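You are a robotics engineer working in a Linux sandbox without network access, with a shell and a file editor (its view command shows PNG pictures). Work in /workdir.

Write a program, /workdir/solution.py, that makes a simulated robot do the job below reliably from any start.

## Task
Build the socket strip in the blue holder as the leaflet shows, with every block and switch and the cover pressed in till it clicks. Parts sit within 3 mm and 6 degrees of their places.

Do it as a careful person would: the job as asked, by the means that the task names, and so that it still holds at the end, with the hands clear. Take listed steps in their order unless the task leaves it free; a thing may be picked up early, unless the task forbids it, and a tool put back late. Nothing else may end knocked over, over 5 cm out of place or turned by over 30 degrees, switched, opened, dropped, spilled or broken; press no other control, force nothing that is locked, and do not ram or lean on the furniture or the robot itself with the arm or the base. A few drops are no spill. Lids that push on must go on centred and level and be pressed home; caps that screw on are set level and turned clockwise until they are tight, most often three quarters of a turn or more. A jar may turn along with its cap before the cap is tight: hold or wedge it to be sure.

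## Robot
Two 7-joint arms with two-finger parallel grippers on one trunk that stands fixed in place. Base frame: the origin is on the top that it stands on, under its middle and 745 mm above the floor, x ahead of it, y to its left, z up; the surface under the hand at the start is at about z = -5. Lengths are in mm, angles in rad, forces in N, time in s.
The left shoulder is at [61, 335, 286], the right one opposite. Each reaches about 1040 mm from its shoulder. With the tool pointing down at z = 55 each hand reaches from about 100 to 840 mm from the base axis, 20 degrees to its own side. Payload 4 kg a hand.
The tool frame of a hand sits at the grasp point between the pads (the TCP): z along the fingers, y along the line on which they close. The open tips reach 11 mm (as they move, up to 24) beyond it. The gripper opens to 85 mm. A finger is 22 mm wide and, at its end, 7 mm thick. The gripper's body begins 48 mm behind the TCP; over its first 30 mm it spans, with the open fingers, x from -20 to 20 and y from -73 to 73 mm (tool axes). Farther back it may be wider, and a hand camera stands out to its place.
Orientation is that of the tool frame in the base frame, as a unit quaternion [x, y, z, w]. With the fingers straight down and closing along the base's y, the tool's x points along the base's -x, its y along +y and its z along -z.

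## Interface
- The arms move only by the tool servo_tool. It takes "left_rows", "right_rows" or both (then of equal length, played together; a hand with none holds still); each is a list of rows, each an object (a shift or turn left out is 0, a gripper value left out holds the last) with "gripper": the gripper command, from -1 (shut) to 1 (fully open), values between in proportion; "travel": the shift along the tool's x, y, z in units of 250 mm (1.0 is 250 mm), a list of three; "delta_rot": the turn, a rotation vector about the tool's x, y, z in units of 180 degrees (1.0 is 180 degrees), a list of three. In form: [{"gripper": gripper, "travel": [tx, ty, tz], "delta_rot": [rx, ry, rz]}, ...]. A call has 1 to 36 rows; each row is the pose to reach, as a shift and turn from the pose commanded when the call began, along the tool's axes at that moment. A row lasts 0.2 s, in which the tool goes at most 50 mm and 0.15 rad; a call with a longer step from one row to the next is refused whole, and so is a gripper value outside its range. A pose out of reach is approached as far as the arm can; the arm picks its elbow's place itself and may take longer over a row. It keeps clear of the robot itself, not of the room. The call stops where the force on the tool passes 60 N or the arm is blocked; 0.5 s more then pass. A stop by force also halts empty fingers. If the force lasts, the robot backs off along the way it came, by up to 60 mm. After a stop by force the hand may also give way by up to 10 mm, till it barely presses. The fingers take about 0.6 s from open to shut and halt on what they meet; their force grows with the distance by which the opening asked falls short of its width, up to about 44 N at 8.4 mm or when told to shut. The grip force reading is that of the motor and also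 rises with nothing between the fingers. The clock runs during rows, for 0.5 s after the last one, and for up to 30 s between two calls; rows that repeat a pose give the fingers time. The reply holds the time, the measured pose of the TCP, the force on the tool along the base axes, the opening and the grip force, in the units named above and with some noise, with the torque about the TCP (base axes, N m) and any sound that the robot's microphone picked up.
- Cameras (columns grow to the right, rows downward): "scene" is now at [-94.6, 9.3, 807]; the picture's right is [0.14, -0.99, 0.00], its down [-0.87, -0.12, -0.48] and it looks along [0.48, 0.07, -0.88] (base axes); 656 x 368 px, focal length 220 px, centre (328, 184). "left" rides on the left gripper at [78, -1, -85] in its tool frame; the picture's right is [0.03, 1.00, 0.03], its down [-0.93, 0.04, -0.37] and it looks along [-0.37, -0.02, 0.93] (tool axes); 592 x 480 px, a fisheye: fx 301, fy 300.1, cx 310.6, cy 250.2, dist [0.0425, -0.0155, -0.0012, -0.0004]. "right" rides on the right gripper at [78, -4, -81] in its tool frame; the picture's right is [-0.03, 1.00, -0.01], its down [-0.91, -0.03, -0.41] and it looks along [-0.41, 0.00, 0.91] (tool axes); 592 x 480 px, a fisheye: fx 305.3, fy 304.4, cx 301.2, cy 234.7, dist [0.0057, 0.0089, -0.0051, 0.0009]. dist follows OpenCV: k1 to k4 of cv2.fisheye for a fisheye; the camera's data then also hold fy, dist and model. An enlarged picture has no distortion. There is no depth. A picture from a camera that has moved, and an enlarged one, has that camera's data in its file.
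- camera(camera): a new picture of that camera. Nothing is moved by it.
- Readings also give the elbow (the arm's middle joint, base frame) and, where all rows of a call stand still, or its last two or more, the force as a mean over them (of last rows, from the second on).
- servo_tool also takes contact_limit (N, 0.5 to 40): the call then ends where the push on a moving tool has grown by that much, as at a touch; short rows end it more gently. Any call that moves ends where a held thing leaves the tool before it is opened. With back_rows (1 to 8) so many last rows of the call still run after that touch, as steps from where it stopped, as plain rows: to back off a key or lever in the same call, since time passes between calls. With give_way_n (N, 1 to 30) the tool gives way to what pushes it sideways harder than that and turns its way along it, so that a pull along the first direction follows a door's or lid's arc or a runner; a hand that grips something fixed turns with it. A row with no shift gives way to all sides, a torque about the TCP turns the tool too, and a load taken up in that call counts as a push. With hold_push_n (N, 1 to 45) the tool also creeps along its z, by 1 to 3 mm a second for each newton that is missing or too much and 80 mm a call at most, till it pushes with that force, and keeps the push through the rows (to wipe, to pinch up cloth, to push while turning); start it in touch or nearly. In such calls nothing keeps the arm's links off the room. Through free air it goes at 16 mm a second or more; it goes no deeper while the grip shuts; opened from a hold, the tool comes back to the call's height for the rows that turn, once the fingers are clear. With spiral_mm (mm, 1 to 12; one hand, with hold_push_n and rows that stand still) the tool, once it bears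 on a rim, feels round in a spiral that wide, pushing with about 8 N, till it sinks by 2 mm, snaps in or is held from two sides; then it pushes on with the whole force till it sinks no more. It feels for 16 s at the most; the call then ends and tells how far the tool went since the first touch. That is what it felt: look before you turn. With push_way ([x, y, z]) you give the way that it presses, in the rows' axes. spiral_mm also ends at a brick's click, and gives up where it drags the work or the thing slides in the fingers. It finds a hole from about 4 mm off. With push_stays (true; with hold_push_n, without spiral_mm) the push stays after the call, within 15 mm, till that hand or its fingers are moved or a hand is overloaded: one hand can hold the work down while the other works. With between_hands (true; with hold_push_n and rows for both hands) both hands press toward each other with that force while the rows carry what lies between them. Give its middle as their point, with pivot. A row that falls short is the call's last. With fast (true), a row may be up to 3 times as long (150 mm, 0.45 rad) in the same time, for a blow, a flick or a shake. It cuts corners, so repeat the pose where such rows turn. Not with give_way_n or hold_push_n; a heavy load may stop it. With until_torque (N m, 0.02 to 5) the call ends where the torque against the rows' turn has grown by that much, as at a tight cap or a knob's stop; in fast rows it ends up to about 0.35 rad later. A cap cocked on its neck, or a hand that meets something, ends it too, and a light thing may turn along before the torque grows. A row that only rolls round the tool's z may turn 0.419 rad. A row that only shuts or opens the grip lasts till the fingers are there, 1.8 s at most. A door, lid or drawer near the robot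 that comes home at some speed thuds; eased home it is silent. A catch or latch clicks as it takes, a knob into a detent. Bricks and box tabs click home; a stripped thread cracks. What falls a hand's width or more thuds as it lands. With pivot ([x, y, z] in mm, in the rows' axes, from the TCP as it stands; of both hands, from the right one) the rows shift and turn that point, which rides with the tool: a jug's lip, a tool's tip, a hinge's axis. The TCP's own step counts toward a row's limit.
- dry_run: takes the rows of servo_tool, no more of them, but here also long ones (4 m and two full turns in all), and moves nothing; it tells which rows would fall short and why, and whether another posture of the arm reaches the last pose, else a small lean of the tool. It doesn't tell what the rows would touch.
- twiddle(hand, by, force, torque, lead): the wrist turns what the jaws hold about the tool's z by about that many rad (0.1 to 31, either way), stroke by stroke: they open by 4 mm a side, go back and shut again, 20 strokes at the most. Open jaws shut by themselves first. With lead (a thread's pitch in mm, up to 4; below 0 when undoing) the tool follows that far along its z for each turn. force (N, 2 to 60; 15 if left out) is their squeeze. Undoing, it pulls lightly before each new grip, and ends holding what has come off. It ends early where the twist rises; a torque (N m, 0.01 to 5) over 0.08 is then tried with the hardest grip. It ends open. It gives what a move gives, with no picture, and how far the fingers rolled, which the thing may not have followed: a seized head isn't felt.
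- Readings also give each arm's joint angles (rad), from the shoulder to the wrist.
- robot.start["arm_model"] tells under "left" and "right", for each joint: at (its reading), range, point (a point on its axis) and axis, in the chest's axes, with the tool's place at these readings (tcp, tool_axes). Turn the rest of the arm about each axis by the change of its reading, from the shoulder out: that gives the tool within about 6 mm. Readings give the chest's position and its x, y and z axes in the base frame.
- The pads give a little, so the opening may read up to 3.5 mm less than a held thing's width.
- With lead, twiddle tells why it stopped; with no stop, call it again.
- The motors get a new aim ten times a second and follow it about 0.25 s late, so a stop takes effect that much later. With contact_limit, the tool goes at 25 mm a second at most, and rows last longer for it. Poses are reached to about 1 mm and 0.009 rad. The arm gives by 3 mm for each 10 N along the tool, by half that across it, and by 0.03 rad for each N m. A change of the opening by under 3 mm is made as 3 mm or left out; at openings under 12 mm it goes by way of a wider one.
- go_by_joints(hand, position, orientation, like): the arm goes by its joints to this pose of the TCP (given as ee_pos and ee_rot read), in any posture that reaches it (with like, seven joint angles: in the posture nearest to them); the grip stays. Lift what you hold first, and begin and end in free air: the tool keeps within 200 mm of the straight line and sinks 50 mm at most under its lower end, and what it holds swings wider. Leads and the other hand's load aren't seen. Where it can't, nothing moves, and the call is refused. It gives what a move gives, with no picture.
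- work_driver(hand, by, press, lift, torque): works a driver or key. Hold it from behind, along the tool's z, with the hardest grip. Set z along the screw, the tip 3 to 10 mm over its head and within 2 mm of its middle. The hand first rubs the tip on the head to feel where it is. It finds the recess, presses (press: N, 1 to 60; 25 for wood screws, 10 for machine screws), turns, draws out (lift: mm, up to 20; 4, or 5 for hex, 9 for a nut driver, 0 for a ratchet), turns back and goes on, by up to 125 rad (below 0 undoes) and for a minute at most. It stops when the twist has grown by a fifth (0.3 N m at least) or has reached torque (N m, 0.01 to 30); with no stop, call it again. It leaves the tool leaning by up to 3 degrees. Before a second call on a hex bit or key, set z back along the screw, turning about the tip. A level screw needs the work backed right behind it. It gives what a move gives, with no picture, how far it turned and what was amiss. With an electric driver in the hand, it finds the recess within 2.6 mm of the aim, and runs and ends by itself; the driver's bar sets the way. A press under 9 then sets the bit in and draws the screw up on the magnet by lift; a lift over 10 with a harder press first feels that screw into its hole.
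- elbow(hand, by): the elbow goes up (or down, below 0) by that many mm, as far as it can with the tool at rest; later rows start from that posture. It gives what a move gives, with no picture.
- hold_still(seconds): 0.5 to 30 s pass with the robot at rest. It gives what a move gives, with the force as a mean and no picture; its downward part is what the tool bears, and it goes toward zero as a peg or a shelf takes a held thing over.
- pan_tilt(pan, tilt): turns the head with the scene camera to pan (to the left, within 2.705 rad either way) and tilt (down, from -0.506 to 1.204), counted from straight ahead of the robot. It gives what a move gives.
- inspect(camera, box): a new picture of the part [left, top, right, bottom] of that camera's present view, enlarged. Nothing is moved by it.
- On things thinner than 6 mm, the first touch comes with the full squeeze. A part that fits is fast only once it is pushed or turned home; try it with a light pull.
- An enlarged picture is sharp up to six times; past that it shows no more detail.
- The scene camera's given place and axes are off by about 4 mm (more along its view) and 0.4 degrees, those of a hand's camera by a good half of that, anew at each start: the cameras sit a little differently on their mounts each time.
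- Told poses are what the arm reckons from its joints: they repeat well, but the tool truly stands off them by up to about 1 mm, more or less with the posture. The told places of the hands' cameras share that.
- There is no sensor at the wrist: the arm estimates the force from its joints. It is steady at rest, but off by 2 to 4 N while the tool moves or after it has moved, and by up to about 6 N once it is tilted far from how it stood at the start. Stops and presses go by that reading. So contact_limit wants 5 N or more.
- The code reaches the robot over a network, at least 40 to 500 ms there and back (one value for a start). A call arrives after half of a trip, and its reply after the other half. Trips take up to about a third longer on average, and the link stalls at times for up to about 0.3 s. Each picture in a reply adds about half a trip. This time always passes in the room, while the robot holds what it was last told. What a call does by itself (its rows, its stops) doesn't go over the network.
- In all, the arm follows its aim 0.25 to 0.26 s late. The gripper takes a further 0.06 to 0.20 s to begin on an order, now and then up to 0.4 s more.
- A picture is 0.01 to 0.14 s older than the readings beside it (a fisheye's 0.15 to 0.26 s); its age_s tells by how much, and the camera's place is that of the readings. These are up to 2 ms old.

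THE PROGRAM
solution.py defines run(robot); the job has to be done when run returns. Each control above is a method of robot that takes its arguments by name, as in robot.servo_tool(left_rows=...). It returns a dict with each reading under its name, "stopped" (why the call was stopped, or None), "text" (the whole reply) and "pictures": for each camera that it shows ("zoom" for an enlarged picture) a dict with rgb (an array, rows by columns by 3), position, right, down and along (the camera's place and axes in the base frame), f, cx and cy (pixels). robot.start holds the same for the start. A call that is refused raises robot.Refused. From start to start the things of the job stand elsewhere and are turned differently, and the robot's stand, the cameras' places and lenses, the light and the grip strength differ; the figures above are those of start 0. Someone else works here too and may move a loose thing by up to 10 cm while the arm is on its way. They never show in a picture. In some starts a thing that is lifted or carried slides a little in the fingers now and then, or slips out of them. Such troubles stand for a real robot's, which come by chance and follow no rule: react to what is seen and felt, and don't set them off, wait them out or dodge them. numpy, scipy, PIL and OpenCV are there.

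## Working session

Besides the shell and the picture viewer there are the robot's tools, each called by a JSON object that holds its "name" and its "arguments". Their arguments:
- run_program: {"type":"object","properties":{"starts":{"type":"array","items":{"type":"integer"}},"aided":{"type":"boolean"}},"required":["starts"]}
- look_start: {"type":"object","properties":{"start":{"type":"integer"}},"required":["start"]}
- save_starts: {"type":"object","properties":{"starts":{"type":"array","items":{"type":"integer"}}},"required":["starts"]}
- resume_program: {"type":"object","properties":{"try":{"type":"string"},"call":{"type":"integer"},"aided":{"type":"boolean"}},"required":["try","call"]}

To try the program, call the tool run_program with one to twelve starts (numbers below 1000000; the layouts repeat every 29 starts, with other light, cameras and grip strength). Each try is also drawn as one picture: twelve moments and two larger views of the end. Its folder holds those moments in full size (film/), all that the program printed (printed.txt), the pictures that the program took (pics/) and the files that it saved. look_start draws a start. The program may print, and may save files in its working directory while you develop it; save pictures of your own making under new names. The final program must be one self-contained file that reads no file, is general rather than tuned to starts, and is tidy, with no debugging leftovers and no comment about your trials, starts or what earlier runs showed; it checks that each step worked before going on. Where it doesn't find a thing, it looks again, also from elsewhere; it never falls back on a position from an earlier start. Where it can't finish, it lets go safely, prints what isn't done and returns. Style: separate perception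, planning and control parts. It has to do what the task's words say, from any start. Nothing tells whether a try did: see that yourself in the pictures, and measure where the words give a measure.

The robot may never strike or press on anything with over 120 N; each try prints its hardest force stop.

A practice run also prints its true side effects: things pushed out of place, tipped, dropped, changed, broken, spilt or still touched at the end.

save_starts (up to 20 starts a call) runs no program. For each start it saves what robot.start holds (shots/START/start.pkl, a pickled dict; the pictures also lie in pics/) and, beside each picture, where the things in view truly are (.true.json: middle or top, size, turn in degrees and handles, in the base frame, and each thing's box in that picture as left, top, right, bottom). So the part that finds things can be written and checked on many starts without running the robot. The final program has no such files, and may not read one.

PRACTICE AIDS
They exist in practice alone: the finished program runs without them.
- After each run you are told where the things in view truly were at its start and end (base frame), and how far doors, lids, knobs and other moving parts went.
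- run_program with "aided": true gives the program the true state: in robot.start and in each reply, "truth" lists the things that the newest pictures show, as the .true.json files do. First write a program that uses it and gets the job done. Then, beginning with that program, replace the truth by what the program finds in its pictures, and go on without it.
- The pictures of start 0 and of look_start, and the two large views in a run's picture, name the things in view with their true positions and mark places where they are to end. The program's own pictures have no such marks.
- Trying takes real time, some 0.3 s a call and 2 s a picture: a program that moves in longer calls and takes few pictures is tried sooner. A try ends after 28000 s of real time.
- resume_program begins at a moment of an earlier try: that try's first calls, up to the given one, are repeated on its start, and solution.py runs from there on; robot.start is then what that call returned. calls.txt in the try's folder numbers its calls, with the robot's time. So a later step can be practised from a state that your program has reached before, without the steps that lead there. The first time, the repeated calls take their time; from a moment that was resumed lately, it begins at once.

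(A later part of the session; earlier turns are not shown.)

```bash
cd /workdir && cat src/70_build.py
```

```text
# ======================================================================
# Control: the job
# ======================================================================

SURVEY_BOX = (130, 30, 470, 330)
MOST_BUMPS, MOST_SETBACKS, MOST_STEPS = 3, 10, 40


class Builder:
    """Builds the strip part by part, and looks before and after each move."""

    def __init__(self, robot):
        self.robot, self.bench = robot, Bench()
        self.arms = {side: Arm(robot, side) for side in SIDES}
        self.planner = Planner(self.bench, self.arms)
        self.surveys, self.views = 0, []

    def build(self):
        for arm in self.arms.values():
            with suppress(Setback):
                arm.move(arm.aim.raised(max(0.0, Clutter.TALL + 70 - arm.aim.p[2])))
        self.look_for_wall()
        self.persist(self.survey, lambda: self.bench.base.pose)
        self.persist(self.touch_base, lambda: self.bench.touched)
        self.persist(self.read_leaflet, lambda: self.bench.order)
        for part in self.bench.order:
            self.planner.shunned.clear()
            self.persist(partial(self.advance, part), lambda: part.seated)

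    def persist(self, step, done):
        """Repeats a step till its goal is met, and gives up after too many setbacks."""
        setbacks = 0
        for _ in range(MOST_STEPS):
            try:
                step()
            except Setback as setback:
                log('SETBACK', setback)  #dbg
                setbacks += 1
                if setbacks == MOST_SETBACKS:
                    raise setback
                self.raise_hands()
                self.bench.in_doubt = True
            if done():
                return
        raise Setback("no headway")

    def advance(self, part):
        """Does the next thing that a part needs on its way into the strip."""
        log('--', part)  #dbg
        if part.entered:
            self.press(part)
        elif self.bench.in_doubt or not part.pose:
            self.survey()
            self.search(part)
        elif part.hides_its_top():
            self.examine(part)
        else:
            self.carry(part)

    def withdraw(self):
        self.raise_hands()
        for side in SIDES * 2:
            with suppress(Setback):
                if self.bench.wall:
                    self.park(self.arms[side])

    # Getting about

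    def raise_hands(self):
        for arm in self.arms.values():
            with suppress(Setback):
                self.rise(arm)

    def rise(self, arm):
        above = lifted(arm.aim, self.bench.table_z)
        if above.gap(arm.aim)[0] > 1:
            arm.move(above)

    def steer(self, arm, q, load=None):
        if arm.bumps >= MOST_BUMPS:
            raise Setback(f"the {arm.side} arm keeps meeting something that is not seen")
        way = self.planner.space(arm.side, other_q=self.planner.other(arm.side).q).way(arm.q, q, arm.opening, load)
        try:
            if way is None:
                raise Setback(f"no free way for the {arm.side} arm")
            for stop in way:
                arm.travel(stop)
        except Setback:
            self.planner.shun(arm.side, q)
            raise

    def park(self, arm):
        if not self.planner.is_waiting(arm):
            self.steer(arm, self.planner.waiting[arm.side])

    def go(self, side, q, load=None):
        """Brings an arm into a posture once the other has made room, and returns it."""
        try:
            self.park(self.planner.other(side))
        except Setback:
            self.park(self.arms[side])
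            self.park(self.planner.other(side))
        self.steer(self.arms[side], q, load)
        return self.arms[side]

    # Looking

    def look_for_wall(self):
        views = []
        for pans in ((-0.3, 0.3), (-0.9, 0.9)):
            for pan in pans:
                self.robot.pan_tilt(pan=pan, tilt=0.95)
                picture = self.robot.camera(camera="scene")["pictures"]["scene"]
                views.append(View(picture, "head", Pose(), Lens.told_pose(picture)))
            keep('wall', views, None)  #dbg
            self.bench.wall = find_wall(views)
            if self.bench.wall:
                return
        raise Setback("the wall behind the table is not in sight")

    def survey(self):
        """Looks over the whole table, each time from other places, and finds what is on it."""
        self.views, shift = [], turn(EZ * 2.4 * self.surveys)[:2, 0] * (60 if self.surveys else 0)
        self.surveys += 1
        for side, stations in STATIONS.items():
            for q in (self.planner.station(side, eye + shift, target, yaw) for eye, target, yaw in stations):
                with suppress(Setback):
                    if q is not None:
                        arm, other = self.go(side, q), self.planner.other(side)
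                        if not arm.calibrated:
                            arm.calibrate()
                        self.views.append(arm.picture(SURVEY_BOX).block(other.chain.solids(other.q)))
        keep('survey', self.views, self.bench)  #dbg
        self.take_stock()

    def take_stock(self):
        if not self.bench.take_stock(self.views):
            raise Setback("the holder, the rack or the leaflet is not in sight")
        for view in self.views:
            arm = self.arms[view.side]
            arm.mount, arm.grey = view.tool.inverse() @ view.camera, view.grey
        log('bench', round(self.bench.scale * 100, 2), self.bench.table_z, [(str(t), t.pose and t.pose.p.round(1).tolist()) for t in self.bench.kit])  #dbg

    def touch_base(self):
        """Feels the true height of the base, and corrects the survey by it."""
        base = self.bench.base
        self.bench.level(self.bear_on(base, base.pose, 12, LIGHT_PRESS)[0] + PAD_GIVE)
        self.take_stock()

    def look_from(self, point, sights, radius):
        """Views of a point from one of some offsets."""
        outlook = self.planner.outlook(point, sights)
        if not outlook:
            return []
        arm = self.go(*outlook)
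        self.planner.shun(*outlook)
        arm.grip(FULL_OPENING)
        return arm.look([point], radius)

    def search(self, part):
        """Follows the leads to a lost part with close looks, and also notes what it has knocked aside."""
        while not part.pose:
            if not part.leads:
                raise Setback(f"the {part} is nowhere to be seen")
            spot, views = np.array([*part.leads.pop(0), self.bench.table_z + 20]), []
            for way in yaws(90):
                with suppress(Setback):
                    views += self.look_from(spot, sights_round(way(EX + EY), (0, 25, -25), (60, 72), (280, 340)), SEARCH_RADIUS)
            keep('drop', views, (str(part), spot, self.bench))  #dbg
            near = [other for other in self.bench.parts if np.linalg.norm(other.last_pose.p - spot) < SEARCH_RADIUS]
            for thing in dict.fromkeys([part, *near]):
                if len(views) > 1 and not thing.pose:
                    self.bench.find_stray(thing, views, spot)
            if part.pose:
                self.bench.map_clutter(self.views)

    def read_leaflet(self):
        leaflet = self.bench.leaflet.pose
        sights = sights_round(leaflet.R[:, 2], (0, 25, -25), (45, 30), (300, 380))
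        for view in self.look_from(leaflet(np.mean(LEAFLET_SWITCH_SPOTS, 0)), sights, 75):
            keep('leaflet', [view], leaflet)  #dbg
            colours = read_leaflet(view, leaflet)
            if colours:
                return self.bench.assign_seats(colours)
        raise Setback("the leaflet cannot be read")

    def examine(self, part):
        """Looks at the ends of a lying block till it has seen the top."""
        views = []
        for end in (part.pose.R[:, 2], -part.pose.R[:, 2]):
            if not part.examined:
                views += self.look_from(part.pose.p, sights_round(end, (25, -25, 45, -45), (45, 35), (230, 300)), 40)
                if views:
                    self.confirm(part, views)
        part.examined = True

    def confirm(self, part, views):
        if not self.bench.confirm(part, views):
            raise Setback(f"the {part} is not where it was")

    def sight_base(self, arm, part, leave, hold):
        """Measures the base from above a seat, past the held part, and returns the seat's pose."""
        seat = self.bench.base.pose.inverse() @ leave.pose
        if part is self.bench.cover:
            arm.move(self.planner.aside(leave))
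        views = arm.look(leave.pose(part.shape.spots()), 60)
        if not self.bench.confirm_base(views, [box.placed(arm.tool @ hold.inverse()) for box in part.shape.solids]):
            raise Setback("the base is not where it was")
        return self.bench.base.pose @ seat

    def check_hold(self, arm, part, grasp):
        """The tool's pose in the frame of the part as that now sits in the fingers."""
        pose = arm.tool @ grasp.hold.inverse()
        hold = arm.holds(grasp.width) and fit_hold(arm.look(pose(part.shape.spots()), 34), part.shape, grasp.hold)
        if not hold:
            raise Setback(f"the {part} has slipped")
        return hold

    # Handling

    def carry(self, part):
        """Takes a part and leaves it in its seat, or on the table in a pose that is nearer to that."""
        route = self.planner.route(part, tight=False) or self.planner.route(part, tight=True)
        if not route:
            raise Setback(f"no way to bring the {part} to its seat")
        take, leave = route[:2]
        grasp, arm = take.grasp, self.go(take.grasp.side, take.q)
        arm.grip(max(grasp.opening, 45))
        self.confirm(part, arm.look(part.pose(part.shape.spots()), 40))
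        if np.greater(part.pose.gap(take.pose), (6, 0.15)).any():
            return
        tool, load = part.pose @ grasp.hold, grasp.hold.local(part.shape.body.surface(12))
        self.pick(arm, part, take, tool)
        origin, part.pose = part.pose, None
        try:
            self.rise(arm)
            self.go(arm.side, leave.q, load)
            hold = self.check_hold(arm, part, grasp)
            (self.insert if leave.into_seat else self.set_down)(arm, part, leave, hold)
        except Setback:
            self.planner.shun(arm.side, leave.q)
            last_pose = arm.tool @ grasp.hold.inverse()
            if self.put_back(arm, take, tool, load):
                part.pose = origin
            else:
                part.lose(last_pose)
            raise
        part.stray = False
        arm.grip(grasp.opening)
        self.rise(arm)

    def pick(self, arm, part, take, tool):
        arm.grip(take.grasp.opening)
        try:
            self.lower(arm, tool)
            if take.grasp.tight:
                arm.move(tool.raised(-2))
            arm.grip(0)
            log('grip', take.grasp.width, arm.opening)  #dbg
            if not arm.holds(take.grasp.width):
                raise Setback(f"the fingers missed the {part}")
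        except Setback:
            self.planner.shun(arm.side, take.q)
            part.lose(part.pose)
            arm.grip(take.grasp.opening)
            raise

    def lower(self, arm, tool):
        arm.move(overhead(tool, self.bench.table_z), poised(tool))
        arm.feel(tool)
        arm.settle()

    def set_down(self, arm, part, leave, hold):
        tool = leave.pose @ hold
        height = self.planner.lowest(leave.grasp, tool, np.arange(0, 5, 0.5))
        if height is None:
            raise Setback(f"no room to set the {part} down")
        self.lower(arm, tool.raised(height + 3))
        arm.move(tool.raised(height - 0.5), pace=2.0)
        part.pose = leave.pose

    def insert(self, arm, part, leave, hold):
        """Lowers a part into the mouth of its seat, and pushes a slender one home if the fingers have room."""
        tool = self.sight_base(arm, part, leave, hold) @ hold
        rim = entry_height(part, self.bench.scale)
        lowest = self.planner.lowest(leave.grasp, tool, np.arange(0, rim - 2.2, 0.5))
        if lowest is None:
            raise Setback(f"no room to put the {part} in")
        height = max(lowest, rim - ENTRY_DEPTHS.get(part.kind, 7.0))
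        inside = tool.p[2] + (height + 1.2 if part.shape.long else rim - 0.2 * (rim - height))
        self.lower(arm, tool.raised(rim + 3))
        arm.clicked = False
        arm.move(tool.raised(height), pace=2.0)
        log('insert', rim, height, arm.tool.p - tool.p)  #dbg
        all_the_way = part.shape.slender and lowest == 0
        if all_the_way or arm.tool.p[2] > inside:
            arm.grope(PRESS_IN_GRIP if all_the_way else NUDGE)
            log('groped', arm.tool.p - tool.p, arm.clicked)  #dbg
        if not arm.clicked and arm.tool.p[2] > inside:
            raise Setback(f"the {part} does not go in")
        arm.ease()
        part.entered, part.seated = True, arm.clicked and arm.tool.p[2] < tool.p[2] + 3
        part.pose = self.bench.base.pose @ part.seat if part.seated else arm.tool @ hold.inverse()

    def put_back(self, arm, take, tool, load):
        """Returns what is still in the fingers to where it was taken, else lets go low; tells whether it is back."""
        back = False
        arm.grip(0)
        with suppress(Setback):
            self.rise(arm)
            if not arm.is_empty():
                self.steer(arm, take.q, load)
                self.lower(arm, tool)
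                back = True
        with suppress(Setback):
            if not arm.is_empty() and arm.tool.p[2] > tool.p[2] + CLOSING_IN:
                arm.feel(arm.aim.raised(self.bench.table_z + 12 - arm.aim(FINGERTIPS)[2]))
        arm.grip(max(take.grasp.opening, arm.opening + 6))
        return back

    def bear_on(self, thing, pose, height, force):
        """Presses on a thing with the fingertips from a height above its pose.

        Tells how far above that pose the thing then stood, and whether it clicked."""
        plan = self.planner.press(thing, pose)
        if not plan:
            raise Setback(f"no way to press on the {thing}")
        arm, tool = self.go(plan.grasp.side, plan.q), pose @ plan.grasp.hold
        self.planner.shun(arm.side, plan.q)
        arm.grip(plan.grasp.width)
        self.lower(arm, tool.raised(height))
        proud = arm.push(force).p[2] - tool.p[2]
        log('proud', proud, 'from', tool.p)  #dbg
        self.rise(arm)
        return proud, arm.clicked

    def press(self, part):
        """Presses a part home, harder and harder till it clicks; a rail only has to lie on the floor of its slot."""
        seat, rim = self.bench.base.pose @ part.seat, entry_height(part, self.bench.scale)
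        for tries_left in (2, 1, 0):
            force = FAIR_PRESS if part in self.bench.rails and tries_left == 2 else FIRM_PRESS
            proud, clicked = self.bear_on(part, seat, rim + 1, force)
            if proud < -4:
                break
            if proud < 2 + clicked and (clicked or not tries_left or part is not self.bench.cover):
                part.pose, part.seated = seat, True
                return
        part.lose(seat)
        raise Setback(f"the {part} does not go home")


def run(robot):
    robot = Spy(robot)  #dbg
    builder = Builder(robot)
    robot.builder = builder  #dbg
    try:
        builder.build()
    except (Setback, robot.Refused) as trouble:
        print(f"Stopped: {trouble}.")
    builder.withdraw()
    missing = [str(part) for part in builder.bench.parts if not part.seated]
    print(f"Not done: {', '.join(missing)}." if missing else "The socket strip is built.")
```

```bash
cd /workdir && cat src/60_arm.py src/40_bench.py
```

```text
# ======================================================================
# Control: one arm
# ======================================================================

TOUCH_FORCE, MOST_HELD_PUSH = 10.0, 45.0
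NUDGE, LIGHT_PRESS, FAIR_PRESS, PRESS_IN_GRIP, FIRM_PRESS = 12, 16, 24, 38, 52
PRESS_STAGES = (8, 12, 16, 20, 24, 28, 33, 39, 45, 52)
GIVE_PER_NEWTON, MOST_GIVE = 0.3, 45.0


class Setback(Exception):
    """A step did not work out."""


class Arm:
    """Moves one arm and keeps track of its commanded pose (aim) and of its readings."""

    def __init__(self, robot, side):
        self.robot, self.side, self.chain = robot, side, Chain(side)
        self.clicked, self.calibrated, self.bumps, self.grey = False, False, 0, PLAIN_GREY
        self.note(robot.start)
        self.aim = self.tool
        self.optics = robot.camera(camera=side)["pictures"][side]
        self.mount = self.told_mount = self.tool.inverse() @ Lens.told_pose(self.optics)

    def note(self, reply):
        position, rotation, joints, opening = (
            reply[f"{self.side}_{name}"] for name in ("ee_pos", "ee_rot", "joint angles", "width"))
        self.tool = Pose(position, Rotation.from_quat(rotation).as_matrix())
        self.q, self.opening = np.array(joints) * self.chain.signs, np.clip(opening, 0, FULL_OPENING + 0.5)
        self.force = reply[f"{self.side}_wrist_force"]  #dbg
        self.clicked |= any(sound in str(reply.get("heard")) for sound in ("snap", "click"))

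    def play(self, poses, **options):
        """Runs one row to each pose."""
        for first in range(0, len(poses), 36):
            batch = poses[first:first + 36]
            steps = [self.aim.inverse() @ pose for pose in batch]
            rows = [{"travel": (step.p / 250).tolist(), "delta_rot": (rotvec_of(step.R) / np.pi).tolist()}
                    for step in steps]
            reply = self.robot.servo_tool(**{f"{self.side}_rows": rows}, **options)
            self.conclude(reply, batch[-1])

    def conclude(self, reply, aim):
        self.note(reply)
        self.aim = aim
        if reply["stopped"] or "out of reach" in reply["text"]:
            self.aim = self.tool
            raise Setback(f"the {self.side} arm fell short: {reply['stopped'] or 'out of reach'}")

    def move(self, *poses, pace=18.0, **options):
        """Goes in straight lines through these poses, pace mm a row."""
        rows = []
        for a, b in zip((self.aim, *poses), poses):
            distance, angle = a.gap(b)
            steps = int(max(distance / pace, angle / 0.08)) + 1
            rows += [a.towards(b, (k + 1) / steps) for k in range(steps)]
        self.play(rows, **options)

    def feel(self, pose):
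        """Goes to a pose slowly; a touch on the way is a setback."""
        self.move(pose, pace=5.0, contact_limit=TOUCH_FORCE)

    def settle(self):
        """Takes out what the arm misses its aim by."""
        pose = self.aim
        for _ in range(3):
            if np.greater(self.tool.gap(pose), (0.5, 0.004)).any():
                self.aim = pose.towards(self.tool, 0.8)
                self.play([pose, pose])

    def push(self, most):
        """Presses straight down, harder and harder up to a force or till it clicks, and tells how low the tool got.

        The arm bends aside under load, which would wedge a block, so each stage takes that out; the last one rocks."""
        self.clicked, spot = False, self.aim(FINGERTIPS)
        with suppress(Setback):
            for force in PRESS_STAGES:
                if self.clicked or force > most:
                    break
                aim = self.aim.moved((spot - self.tool(FINGERTIPS)) * (0.8, 0.8, 0))
                if force > MOST_HELD_PUSH:
                    aim = aim.raised((MOST_HELD_PUSH - force) * GIVE_PER_NEWTON)
                    self.play([aim] * 3 + [aim.moved(way(3 * EX)) for way in yaws(30)] + [aim] * 2)
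                else:
                    self.play([aim] * 5, hold_push_n=force, push_way=(-aim.R[2]).tolist())
                log('push', force, self.tool.p, self.force, self.clicked, np.degrees(self.tool.gap(self.aim)[1]))  #dbg
        self.aim = lowest = self.tool
        with suppress(Setback):
            self.move(lowest.raised(MOST_GIVE), pace=8.0)
        self.aim = self.tool
        return lowest

    def grope(self, force):
        """Feels round with what the hand holds till that sinks into a hole, and then pushes it on."""
        with suppress(Setback):
            self.play([self.aim] * 2, hold_push_n=force, spiral_mm=4.5, push_way=(-self.aim.R[2]).tolist())
        self.aim = self.tool

    def ease(self):
        """Takes the load off what the hand holds, so that it does not jump when it is let go."""
        for _ in range(3):
            with suppress(Setback):
                if self.tool.gap(self.aim)[0] > 0.6:
                    self.move(self.tool)

    def travel(self, q, splits=2):
        """Goes into a posture by the joints, in shorter stages where the robot refuses the whole way."""
        pose = self.chain.tool(q)
        try:
            reply = self.robot.go_by_joints(hand=self.side, position=pose.p.tolist(),
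                                            orientation=Rotation.from_matrix(pose.R).as_quat().tolist(),
                                            like=(q * self.chain.signs).tolist())
            self.bumps += any(word in str(reply["stopped"]) for word in ("force", "blocked"))
            self.conclude(reply, pose)
        except self.robot.Refused:
            log('refusal', self.side, self.q, q, self.tool.p, pose.p)  #dbg
            if not splits:
                return self.move(pose)
            self.travel((self.q + q) / 2, splits - 1)
            self.travel(q, splits - 1)

    def grip(self, opening):
        rows = [{"gripper": float(2 * min(opening, FULL_OPENING) / FULL_OPENING - 1)}]
        self.note(self.robot.servo_tool(**{f"{self.side}_rows": rows}))

    def is_empty(self):
        return self.opening < 0.9

    def holds(self, width):
        return not self.is_empty() and width - 3.5 < self.opening < width + 1.5

    def picture(self, box):
        self.note(self.robot.hold_still(seconds=0.5))
        picture = self.robot.inspect(camera=self.side, box=[int(edge) for edge in box])["pictures"]["zoom"]
        self.tool = Lens.told_pose(picture) @ self.told_mount.inverse()
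        fingers = [finger.grown(0.7).placed(self.tool) for finger in finger_boxes(self.opening)]
        view = View(picture, self.side, self.tool, self.mount, self.grey)
        return view.block([*fingers, *self.chain.stand(self.q), *MAST])

    def look(self, spots, radius):
        """An enlarged view round each of the spots that the camera takes in."""
        lens, views = Lens(self.optics, self.tool @ self.mount), []
        for spot in spots:
            if lens.within(lens.project(spot), 10):
                half = np.clip(lens.f[0] * radius / np.linalg.norm(spot - lens.camera.p), 50, 150)
                middle = np.clip(lens.project(spot), half, lens.size - half)
                views.append(self.picture([*(middle - half), *(middle + half)]))
        return views

    def calibrate(self):
        """Corrects the camera's place on the hand by its view of the open fingers."""
        self.grip(FULL_OPENING)
        pixels = Lens(self.optics, self.mount).project(pad_edges(FULL_OPENING).points * [1.5, 1.15, 1.3])
        error, share = camera_error(self.picture([*pixels.min(0) - 5, *pixels.max(0) + 5]), self.opening)
        log('cal', self.side, error, share)  #dbg
        if share > 0.5:
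            self.mount, self.calibrated = self.mount.nudged(error), True


# ======================================================================
# Perception: what is where on the bench
# ======================================================================

BUILD_ORDER = ("rail", "mains", "fuse", "breaker", "lamp", "outlet", "switch", "charger", "cover")
SEARCH_RADIUS = 100.0
WALL = Box.between((-20, -2000, 0), (900, 2000, 1500))


class Thing:
    """Something on the bench; its pose is None while it is not known where it is.

    A part of the strip also has a seat, its pose in the base's frame, which it first enters and then is pressed into.
    A stray part has fallen, and may lie at any angle."""

    def __init__(self, kind, shape, colour=None):
        self.kind, self.shape, self.colour = kind, shape, colour
        self.seat, self.seated = None, False
        self.lose(Pose((*(TABLE_LOW + TABLE_HIGH) / 2, 0), turn(EZ * QUARTER)))

    def lose(self, last_pose):
        """Forgets how the thing lies; leads are the spots round which to search for it, the likeliest first."""
        self.pose, self.last_pose = None, last_pose
        self.examined = self.entered = self.stray = False
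        spots = last_pose.p[:2] + 0.9 * SEARCH_RADIUS * np.array(sorted(product(range(-4, 5), repeat=2), key=np.linalg.norm))
        self.leads = [spot for spot in spots if (spot > TABLE_LOW).all() and (spot < TABLE_HIGH).all()]

    def update(self, pose, seen):
        if seen:
            self.pose = pose
        elif self.pose:
            self.lose(self.pose)

    def __str__(self):
        return f"{self.colour} {self.kind}" if self.colour else self.kind

    def solids(self):
        return [box.placed(self.pose) for box in self.shape.solids] if self.pose else []

    def hides_its_top(self):
        """Whether this is a lying block of which it is not yet known which end is the top."""
        return not (self.examined or self.stray) and self.pose.R[2, 2] < 0.7

    def overlaps(self, other, pose):
        """Whether another thing in that pose would take the same room as this one."""
        core = other.shape.body.grown(-4).placed(pose)
        return any(min(box.distance(pose.p), core.distance(box.surface(4)).min()) < 0 for box in self.solids())


class Bench:
    """The table with the kit and whatever else stands on it."""

    def __init__(self):
        self.scale, self.table_z, self.wall, self.clutter = 1.0, NOMINAL_TABLE_Z, None, Clutter()
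        self.base, self.rack = Thing("base", base_shape()), Thing("rack", rack_shape())
        self.leaflet, self.cover = Thing("leaflet", leaflet_shape()), Thing("cover", cover_shape())
        self.rails = [Thing("rail", rail_shape()) for _ in range(2)]
        self.blocks = [Thing(kind, block_shape(kind, None)) for kind in POCKETS if kind != "switch"]
        self.blocks += [Thing("switch", block_shape("switch", colour), colour) for colour in SWITCH_COLOURS]
        self.parts = [*self.rails, *self.blocks, self.cover]
        self.kit = [self.base, self.rack, *self.parts]
        self.order, self.in_doubt, self.touched = [], True, False

    def known(self):
        return [thing for thing in self.kit if thing.pose]

    def solids(self, but=()):
        return [box for thing in (self.leaflet, *self.kit) if thing not in but for box in thing.solids()]

    def assembly(self):
        """The shape of the base with what has been built into it."""
        return assembly_shape([(self.base.shape, Pose())] + [(part.shape, part.seat) for part in self.parts if part.seated])

    def rescale(self, scale):
        self.scale = scale
        for thing in self.kit:
            thing.shape = thing.shape.at_scale(scale)

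    def assign_seats(self, colours):
        """Gives each part its seat and its turn, with the switches in this order."""
        free, colours = list(self.parts), iter(colours)
        seats = [("rail", (0, y, FLOOR_Z + RAIL_HALF[2])) for y in (-SLOT_Y, SLOT_Y)]
        seats += [(kind, (x, 0, FLOOR_Z + BLOCK_TOP)) for kind, x in zip(POCKETS, pocket_middles())]
        seats += [("cover", (0, 0, LIP_Z + COVER_HALF[2]))]
        for kind, place in sorted(seats, key=lambda seat: BUILD_ORDER.index(seat[0])):
            name = f"{next(colours)} switch" if kind == "switch" else kind
            part = free.pop([str(part) for part in free].index(name))
            part.seat = Pose(np.multiply(place, self.scale))
            self.order.append(part)

    def take_stock(self, views):
        """Finds everything in the views of a survey; tells whether the fixtures are known."""
        for view in views:
            view.grey = table_grey([other for other in views if other.side == view.side])
        if len(views) < 4 or not (self.base.pose or self.find_fixtures(views)):
            return False
        for view in views:
            view.block([WALL.placed(self.wall), *self.leaflet.solids()])
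        self.find_parts(views)
        if not self.order:
            self.adjust(views, [thing for thing in self.known() if thing not in self.rails], (4, 3, 2, 1.5, 1))
            self.find_rails(views)
        self.map_clutter(views)
        self.in_doubt = False
        return True

    def map_clutter(self, views):
        columns = [box for side in SIDES for box in Chain(side).column]
        self.clutter.map(views, [*self.solids(), *MAST, *columns], self.table_z)

    def find_fixtures(self, views):
        """Finds the base, the rack and the leaflet, and with them the kit's scale; tells whether it did."""
        score, base, scale = rough_base(views)
        self.rescale(scale)
        fits = [(score, base), find_flat(views, self.rack.shape, self.table_z + self.rack.shape.half[2]),
                find_leaflet(views, base, self.wall, self.table_z)]
        if min(score for score, _ in fits) > LEAST_LIKENESS:
            self.base.pose, self.rack.pose, self.leaflet.pose = (pose for _, pose in fits)
            self.adjust(views, [self.base, self.rack], (8, 6, 4, 3, 2, 1.5))
        return self.base.pose is not None

    def adjust(self, views, things, reaches):
        """Fits the things, the kit's scale, the table's height and the tilt of each camera all together."""
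        pairs = [(view, k) for view in views for k, thing in enumerate(things)
                 if len(thing.shape.edges_in(view, thing.pose)) > 20]
        spread = [0 if self.touched else 8, 0.03] + [0.005, 0.005, 0.001] * 2
        spread += [value for thing in things for value in (8, 8, 8 / thing.shape.half.max())]

        def error(view, x):
            return np.r_[0, 0, 0, x[2:5] if view.side == "left" else x[5:8]]

        def posed(k, x):
            (*shift, yaw), pose = x[8:].reshape(-1, 3)[k], things[k].pose
            return pose.turned(EZ * yaw).moved([*shift, x[0] + x[1] * (pose.p[2] - self.table_z)])

        def model(i, x):
            view, k = pairs[i]
            return things[k].shape.edges_in(view, posed(k, x)), posed(k, x)

        def place(i, x, points):
            view, k = pairs[i]
            return as_seen(view.tool, error(view, x), posed(k, x)(points * (1 + x[1])))

        x, _ = fit_edges([view for view, _ in pairs], model, place, spread, reaches)
        for view in views:
            view.camera = view.tool.nudged(error(view, x)) @ view.tool.inverse() @ view.camera
        for k, thing in enumerate(things):
            thing.pose = posed(k, x)
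        self.table_z += x[0]
        self.rescale(self.scale * (1 + x[1]))

    def level(self, rise):
        """Corrects all heights by what a touch has shown."""
        self.table_z, self.touched = self.table_z + rise, True
        for thing in self.known():
            thing.pose = thing.pose.raised(rise)

    def find_parts(self, views):
        """Checks that the loose parts are where they were, and searches for the others."""
        for part in (*self.blocks, self.cover):
            if part.pose and not (part.entered or part.stray):
                score, pose = best_fit(views, part.shape, [part.pose], (4, 3, 2, 1.5))
                part.update(pose, score > GOOD_LIKENESS and pose.gap(part.pose)[0] < 5)
        places = table_places(4, self.table_z)
        islands, sightings = island_map(views, places), []
        lost = [part for part in self.blocks if not part.pose]
        for part in {str(part): part for part in lost}.values():
            fits = block_sightings(views, part.shape, part.colour or KEY_PAINTS[part.kind], places, islands)
            sightings += [(*fit, twin) for fit in fits for twin in lost if str(twin) == str(part)]
        if not self.cover.pose:
            sightings.append((*find_flat(views, self.cover.shape, self.table_z + self.cover.shape.half[2]), self.cover))
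        for score, pose, part in sorted(sightings, key=lambda sighting: -sighting[0]):
            if score > LEAST_LIKENESS and not part.pose and not any(other.overlaps(part, pose) for other in self.kit):
                part.pose = pose

    def find_rails(self, views):
        for rail, y in zip(self.rails, (RACK_SLOT_Y, -RACK_SLOT_Y)):
            slot = self.rack.pose @ Pose(np.array([0, y, RACK_RAIL_Z]) * self.scale)
            rail.update(slot, outline_match(sharpest(views, slot.p, 5), rail.shape, slot) > LEAST_LIKENESS)

    def find_stray(self, part, views, spot):
        """Searches close views round a spot for a part that may lie on or against other things."""
        solids, thinnest = self.solids(), part.shape.half.min()
        views = [view.behind(box.grown(-2) for box in solids) for view in views]
        heights = self.table_z + np.arange(2, 60, 5)
        places = grid(*[np.arange(v - SEARCH_RADIUS, v + SEARCH_RADIUS, 4) for v in spot[:2]], heights).reshape(-1, 3)
        gaps = np.min([places[:, 2] - self.table_z, *(box.distance(places) for box in solids)], 0)
        places = places[(gaps > max(-2, thinnest - 12)) & (gaps < thinnest + 16)]
        for pose in stray_sightings(views, part.shape, part.last_pose, places):
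            log('stray', part, len(views), pose.p, pose.R[2], self.has_room(part, pose))  #dbg
            if self.has_room(part, pose):
                part.pose, part.stray = pose, True
                part.entered = self.has_entered(part)
                return

    def has_room(self, part, pose):
        """Whether a part could lie in a pose without being inside the table or another thing."""
        if part.shape.body.placed(pose).corners()[:, 2].min() < self.table_z - 4:
            return False
        if part.shape.long:
            return all(pose.gap(other.pose)[0] > part.shape.half.min() for other in self.known())
        sunk = min(box.distance(pose.p) for box in self.solids()) < -2
        return not sunk and not any(other.overlaps(part, pose) for other in (*self.blocks, *self.rails, self.rack))

    def has_entered(self, part):
        """Whether a part stands upright with its whole foot in its seat."""
        offset = (self.base.pose @ part.seat).inverse() @ part.pose
        foot = np.sort(self.base.pose.local(part.shape.body.placed(part.pose).corners())[:, 2])[:4]
        askew = min(abs(offset.R[0, 0]), offset.R[2, 2]) < np.cos(0.2)
        return not askew and np.abs(offset.p[:2]).max() < 4 and foot.max() < RIM_Z * self.scale

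    def confirm(self, part, views):
        """Refines the pose of a part from close views; tells whether it is still there."""
        views, pose = [view.behind(self.solids(but=[part])) for view in views], part.pose
        keep('confirm', views, (str(part), pose, self.scale, part.entered, self.rack.pose))  #dbg
        if part.stray:
            pose = fit_free(views, part.shape, pose, CLOSE_REACHES[2:])
        elif part in self.blocks:
            pose = sort_out_faces(views, part.shape, pose, 0.2 if part.examined else 0.0)
            top = part.shape.marks[part.shape.marks.points[:, 2] > 3]
            part.examined |= mark_evidence(views, part.shape, pose, top) > 0.2
        else:
            pose = fit_level(views, part.shape, pose, CLOSE_REACHES[2 * (part in self.rails):])[0]
        score = outline_match(views, part.shape, pose)
        log('confirm', part, len(views), score, pose.p - part.pose.p, np.degrees(pose.gap(part.pose)[1]), part.examined, 'at', pose.p)  #dbg
        part.update(pose, score > LEAST_LIKENESS)
        return bool(part.pose)

    def confirm_base(self, views, blockers):
        """Refines the pose of the base from close views; tells whether they show it."""
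        views, shape = [view.behind(blockers) for view in views], self.assembly()
        keep('base', views, (shape, self.base.pose))  #dbg
        pose, share = fit_pose(views, shape, self.base.pose, (2, 2, 0, 0, 0, 0.003), CLOSE_REACHES[1:])
        log('base', len(views), share, pose.p - self.base.pose.p, np.degrees(heading(pose.R[:, 0])), 'at', pose.p)  #dbg
        if share > 0.25:
            self.base.pose = pose
        return share > 0.25


def read_leaflet(view, leaflet):
    """The order of the switches' colours in the leaflet's view from above, or None if it is unclear."""
    channels = np.array([list(PAINTS).index(colour) for colour in SWITCH_COLOURS])
    shifts, patch = grid((-4, 0, 4), range(-12, 13), [0]).reshape(-1, 3), grid((-2, 0, 2), (-1, 1), [0]).reshape(-1, 3)
    points = leaflet(shifts[:, None, None] + np.array(LEAFLET_SWITCH_SPOTS)[:, None] + patch)
    shares = np.array([view.read(view.paints, channel, points).mean(-1) for channel in channels])
    scores = {order: shares[order, :, range(4)].mean(0).max() for order in permutations(range(4))}
    best, second = sorted(scores, key=scores.get, reverse=True)[:2]
    log('leaflet',best,scores[best],scores[second])  #dbg
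    return [SWITCH_COLOURS[k] for k in best] if scores[best] > max(0.5, scores[second] + 0.15) else None
```

```bash
cd /workdir && ls runs/042_start2946 | tr '\n' ' ' ; cat dev/ctx.sh; grep -n "SETBACK\|^.*-- \|insert\|groped\|proud" runs/042_start2946/log.txt | cut -c1-200 | head -80
```

```text
calls.txt film film.png k001wall.pkl k002survey.pkl k003leaflet.pkl k004confirm.pkl k005hold.pkl k006base.pkl k007confirm.pkl k008hold.pkl k009base.pkl k010confirm.pkl k011confirm.pkl k012hold.pkl k013confirm.pkl k014hold.pkl k015confirm.pkl k016hold.pkl k017base.pkl k018survey.pkl k019drop.pkl k020drop.pkl k021drop.pkl k022drop.pkl k023drop.pkl k024drop.pkl k025drop.pkl k026confirm.pkl k027survey.pkl k028drop.pkl k029confirm.pkl k030survey.pkl k031drop.pkl k032confirm.pkl k033survey.pkl k034drop.pkl k035confirm.pkl k036survey.pkl k037drop.pkl k038confirm.pkl k039survey.pkl k040drop.pkl k041confirm.pkl k042survey.pkl k043drop.pkl k044confirm.pkl k045hold.pkl k046confirm.pkl k047hold.pkl k048base.pkl k049survey.pkl k050drop.pkl k051drop.pkl k052confirm.pkl k053hold.pkl k054confirm.pkl k055survey.pkl k056confirm.pkl k057confirm.pkl k058hold.pkl k059confirm.pkl k060hold.pkl k061base.pkl log.txt pics printed.txt solution.py #!/bin/bash
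# ctx.sh run pattern before after [max]
grep -vE "bench|[-]- |faces" /workdir/runs/$1/log.txt | sed -E 's/^\[[0-9]+ [0-9]+ /[/; s/; the commanded.*//; s/ +/ /g' | awk '/ keep /{k=$3; next} {print $0, k; k=""}' | grep -E -m ${5:-9} -B$3 -A$4 "$2" | cut -c1-${W:-170}
11:[158 194 c54] proud -1.55 from [296.33 275.16  40.25]
15:[172 212 c59] -- rail
24:[214 261 c97] insert 12.13 2.13 [ 0.5  -0.42  2.51]
25:[217 264 c100] -- rail
32:[236 281 c113] proud -1.09 from [280.5  291.97  51.69]
33:[237 281 c114] -- rail
42:[281 333 c155] insert 12.13 2.13 [-0.26  0.03  2.42]
43:[283 335 c157] -- rail
50:[298 349 c167] proud -1.03 from [319.27 266.74  50.53]
51:[300 350 c168] -- mains
55:[309 358 c172] -- mains
63:[341 383 c192] -- mains
71:[375 411 c213] -- mains
81:[409 444 c237] insert 12.13 5.13 [ 0.4   0.29 11.65]
82:[426 465 c238] groped [-2.    1.19 11.25] False
84:[431 471 c242] SETBACK the mains does not go in
85:[431 471 c242] -- mains
103:[709 729 c389] -- mains
108:[739 749 c400] SETBACK the fingers missed the mains
109:[740 750 c401] -- mains
115:[876 863 c453] -- mains
121:[910 885 c468] SETBACK the left arm fell short: stopped in row 3 (left hand): the held thing left the tool; the commanded pose is now the measured one
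122:[910 885 c468] -- mains
128:[1022 976 c519] -- mains
133:[1056 997 c532] SETBACK the fingers missed the mains
134:[1057 998 c533] -- mains
140:[1186 1103 c582] -- mains
146:[1221 1125 c597] SETBACK the left arm fell short: stopped in row 3 (left hand): the held thing left the tool; the commanded pose is now the measured one
147:[1221 1125 c597] -- mains
153:[1336 1218 c648] -- mains
158:[1366 1236 c661] SETBACK the fingers missed the mains
159:[1367 1237 c662] -- mains
165:[1485 1328 c713] -- mains
170:[1521 1350 c726] SETBACK the fingers missed the mains
171:[1522 1351 c727] -- mains
183:[1678 1469 c783] -- mains
190:[1715 1496 c801] -- mains
200:[1746 1523 c822] insert 12.13 5.13 [-0.12  0.06  4.62]
201:[1748 1524 c824] -- mains
213:[1775 1548 c840] proud -4.72 from [417.99 404.89  64.92]
214:[1776 1548 c841] SETBACK the mains does not go home
215:[1776 1548 c841] -- mains
223:[1926 1693 c911] -- mains
230:[1968 1719 c931] -- mains
237:[1986 1732 c946] SETBACK the left arm fell short: stopped (left hand): the held thing left the tool; the commanded pose is now the measured one
238:[1986 1732 c946] -- mains
241:[2080 1801 c981] -- mains
245:[2094 1808 c985] -- mains
253:[2134 1840 c1008] -- mains
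263:[2167 1866 c1032] insert 12.13 5.13 [ 0.13 -0.17  5.16]
264:[2169 1867 c1034] -- mains
276:[2198 1891 c1052] proud -4.82 from [417.15 405.18  64.92]
277:[2199 1892 c1053] SETBACK the mains does not go home
```

```bash
cd /workdir && sed -n 71,135p runs/042_start2946/log.txt | grep -v "bench" | cut -c1-220; grep -n " base " runs/042_start2946/log.txt | cut -c1-200
```

```text
[375 411 c213] -- mains
[375 413 c213] route mains 37.66 2 [('l', 0, 31, 0, 326, 538), ('l', 0, 31, 0, 418, 406)]
[385 419 c218] keep k015confirm
[385 419 c218] faces [(1.19, 0.78, 0), (0.78, 0.78, 180), (0.53, 0.47, 90)]
[385 419 c218] confirm mains 1 0.81 [ 0.01 -0.61 -0.  ] 0.03 True at [326.01 537.39  15.2 ]
[395 425 c225] grip 30.82 30.8
[400 430 c229] keep k016hold
[400 430 c229] hold [(0.88, [-0.1, -0.0, -0.4], 0.2), (0.8, [0.0, -0.0, -0.6], 0.1)]
[401 432 c231] keep k017base
[401 432 c231] base 1 0.58 [-0.45 -0.51 -0.  ] -133.16 at [302.18 281.82  16.54]
[409 444 c237] insert 12.13 5.13 [ 0.4   0.29 11.65]
[426 465 c238] groped [-2.    1.19 11.25] False
[430 470 c241] EVENT go_by_joints stopped (left hand): the held thing left the tool; the commanded pose is now the measured one None
[431 471 c242] SETBACK the mains does not go in
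[431 471 c242] -- mains
[527 530 c277] keep k018survey
[555 556 c293] keep k019drop
[555 563 c293] strays 228 []
[578 579 c309] keep k020drop
[578 589 c309] strays 639 []
[606 606 c325] keep k021drop
[606 618 c325] strays 479 []
[632 636 c341] keep k022drop
[632 644 c341] strays 314 []
[656 659 c357] keep k023drop
[656 668 c357] strays 156 []
[682 686 c373] keep k024drop
[682 698 c373] strays 650 []
[709 717 c389] keep k025drop
[709 726 c389] strays 698 [1.03, 0.93]
[709 726 c389] stray mains 4 [301.03 547.71  28.11] [ 0.03 -0.02  1.  ] True
[709 729 c389] -- mains
[709 732 c389] route mains 119.1 4 [('l', 52, 31, 12, 301, 548), ('l', 50, 31, 12, 506, 358), ('l', 0, 23, 1, 506, 358), ('l', 0, 23, 1, 418, 405)]
[730 744 c393] keep k026confirm
[730 744 c393] confirm mains 1 0.78 [ 0.63  0.2  -0.45] 0.47 False at [301.66 547.9   27.66]
[738 748 c399] grip 30.82 0.0
[739 749 c400] SETBACK the fingers missed the mains
[740 750 c401] -- mains
[851 825 c437] keep k027survey
[876 852 c453] keep k028drop
[876 860 c453] strays 585 [1.0, 0.88, 0.68]
[876 860 c453] stray mains 4 [300.86 547.56  27.29] [ 0.06 -0.02  1.  ] True
[876 863 c453] -- mains
[876 864 c453] route mains 104.4 5 [('l', 43, 31, 5, 301, 548), ('l', 40, 31, 5, 524, 358), ('l', 0, 23, 1, 524, 358), ('l', 0, 23, 1, 418, 405)]
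[897 876 c457] keep k029confirm
[897 876 c457] confirm mains 1 0.8 [0.88 0.45 0.21] 0.97 False at [301.74 548.    27.5 ]
[906 881 c464] grip 30.82 30.8
[907 883 c465] EVENT servo_tool stopped in row 3 (left hand): the held thing left the tool; the commanded pose is now the measured one None
[910 885 c468] SETBACK the left arm fell short: stopped in row 3 (left hand): the held thing left the tool; the commanded pose is now the measured one
[910 885 c468] -- mains
[995 939 c503] keep k030survey
[1022 964 c519] keep k031drop
[1022 972 c519] strays 482 [0.96, 0.88, 0.73]
[1022 972 c519] stray mains 4 [298.47 547.01  27.46] [-0.1  0.   1. ] True
[1022 976 c519] -- mains
[1022 979 c519] route mains 119.32 5 [('l', 46, 31, 12, 298, 547), ('l', 40, 31, 12, 506, 358), ('l', 0, 23, 1, 506, 358), ('l', 0, 23, 1, 418, 405)]
[1045 991 c523] keep k032confirm
[1045 991 c523] confirm mains 1 0.8 [0.76 0.11 0.23] 1.02 False at [299.24 547.12  27.69]
[1054 997 c531] grip 30.82 0.0
[1056 997 c532] SETBACK the fingers missed the mains
[1057 998 c533] -- mains
[1160 1067 c566] keep k033survey
23:[208 255 c94] base 4 0.66 [ 0.69  1.03 -0.  ] -133.04 at [302.62 282.23  16.54]
41:[272 324 c149] base 4 0.61 [ 0.01  0.11 -0.  ] -133.13 at [302.63 282.33  16.54]
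80:[401 432 c231] base 1 0.58 [-0.45 -0.51 -0.  ] -133.16 at [302.18 281.82  16.54]
199:[1737 1515 c816] base 1 0.33 [ 0.22 -0.39 -0.  ] -133.12 at [302.4  281.43  16.54]
262:[2158 1859 c1026] base 1 0.32 [-0.81  0.26  0.  ] -133.1 at [301.59 281.7   16.54]
```

```bash
cd /workdir && sed -n 228,246p runs/042_start2946/calls.txt | cut -c1-400; cat dev/show.py; python dev/show.py 042_start2946 16 17 25 26 c3 s.75
```

```text
228 399.5 s hold_still
229 399.6 s inspect
230 400.9 s hold_still
231 401.0 s inspect
232 402.1 s servo_tool
233 404.3 s servo_tool
234 405.4 s servo_tool
235 406.4 s servo_tool
236 407.4 s servo_tool
237 409.0 s servo_tool
238 425.8 s servo_tool
239 426.7 s servo_tool
240 427.9 s servo_tool
241 430.1 s go_by_joints
242 431.3 s servo_tool
243 438.7 s go_by_joints
244 442.1 s go_by_joints
245 450.5 s go_by_joints
246 452.3 s go_by_joints
exec(open('/workdir/dev/common.py').read())
ims=[];names=[]; cols=3; sc=.8
for a in sys.argv[1:]:
    if a[0]=='c': cols=int(a[1:]); continue
    if a[0]=='s': sc=float(a[1:]); continue
    if '_' in a: run=a; continue
    d=K(run,a); V=d['views']; e=d['extra']
    if d['kind']=='base': shape,pose=e[:2]; pose=fit_pose(V,shape,pose,(2,2,.7,0,0,.003),CLOSE_REACHES[1:])[0]
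    if d['kind']=='hold': shape,h=e; pose=V[0].tool@(fit_hold(V,shape,h) or h).inverse()
    if d['kind']=='confirm': shape=shape_of(e[0],e[2]); pose=fit_level(V,shape,e[1],CLOSE_REACHES,2.*e[3])[0]
    for v in V: ims.append(overlay(v,shape,pose) if d['kind'] in('base','hold','confirm') else img(v)); names.append(f"{run} {a} {d['kind']}")
mont(ims,cols,sc=sc,names=names)
hold [(0.88, [-0.1, -0.0, -0.4], 0.2), (0.8, [0.0, -0.0, -0.6], 0.1)]
```

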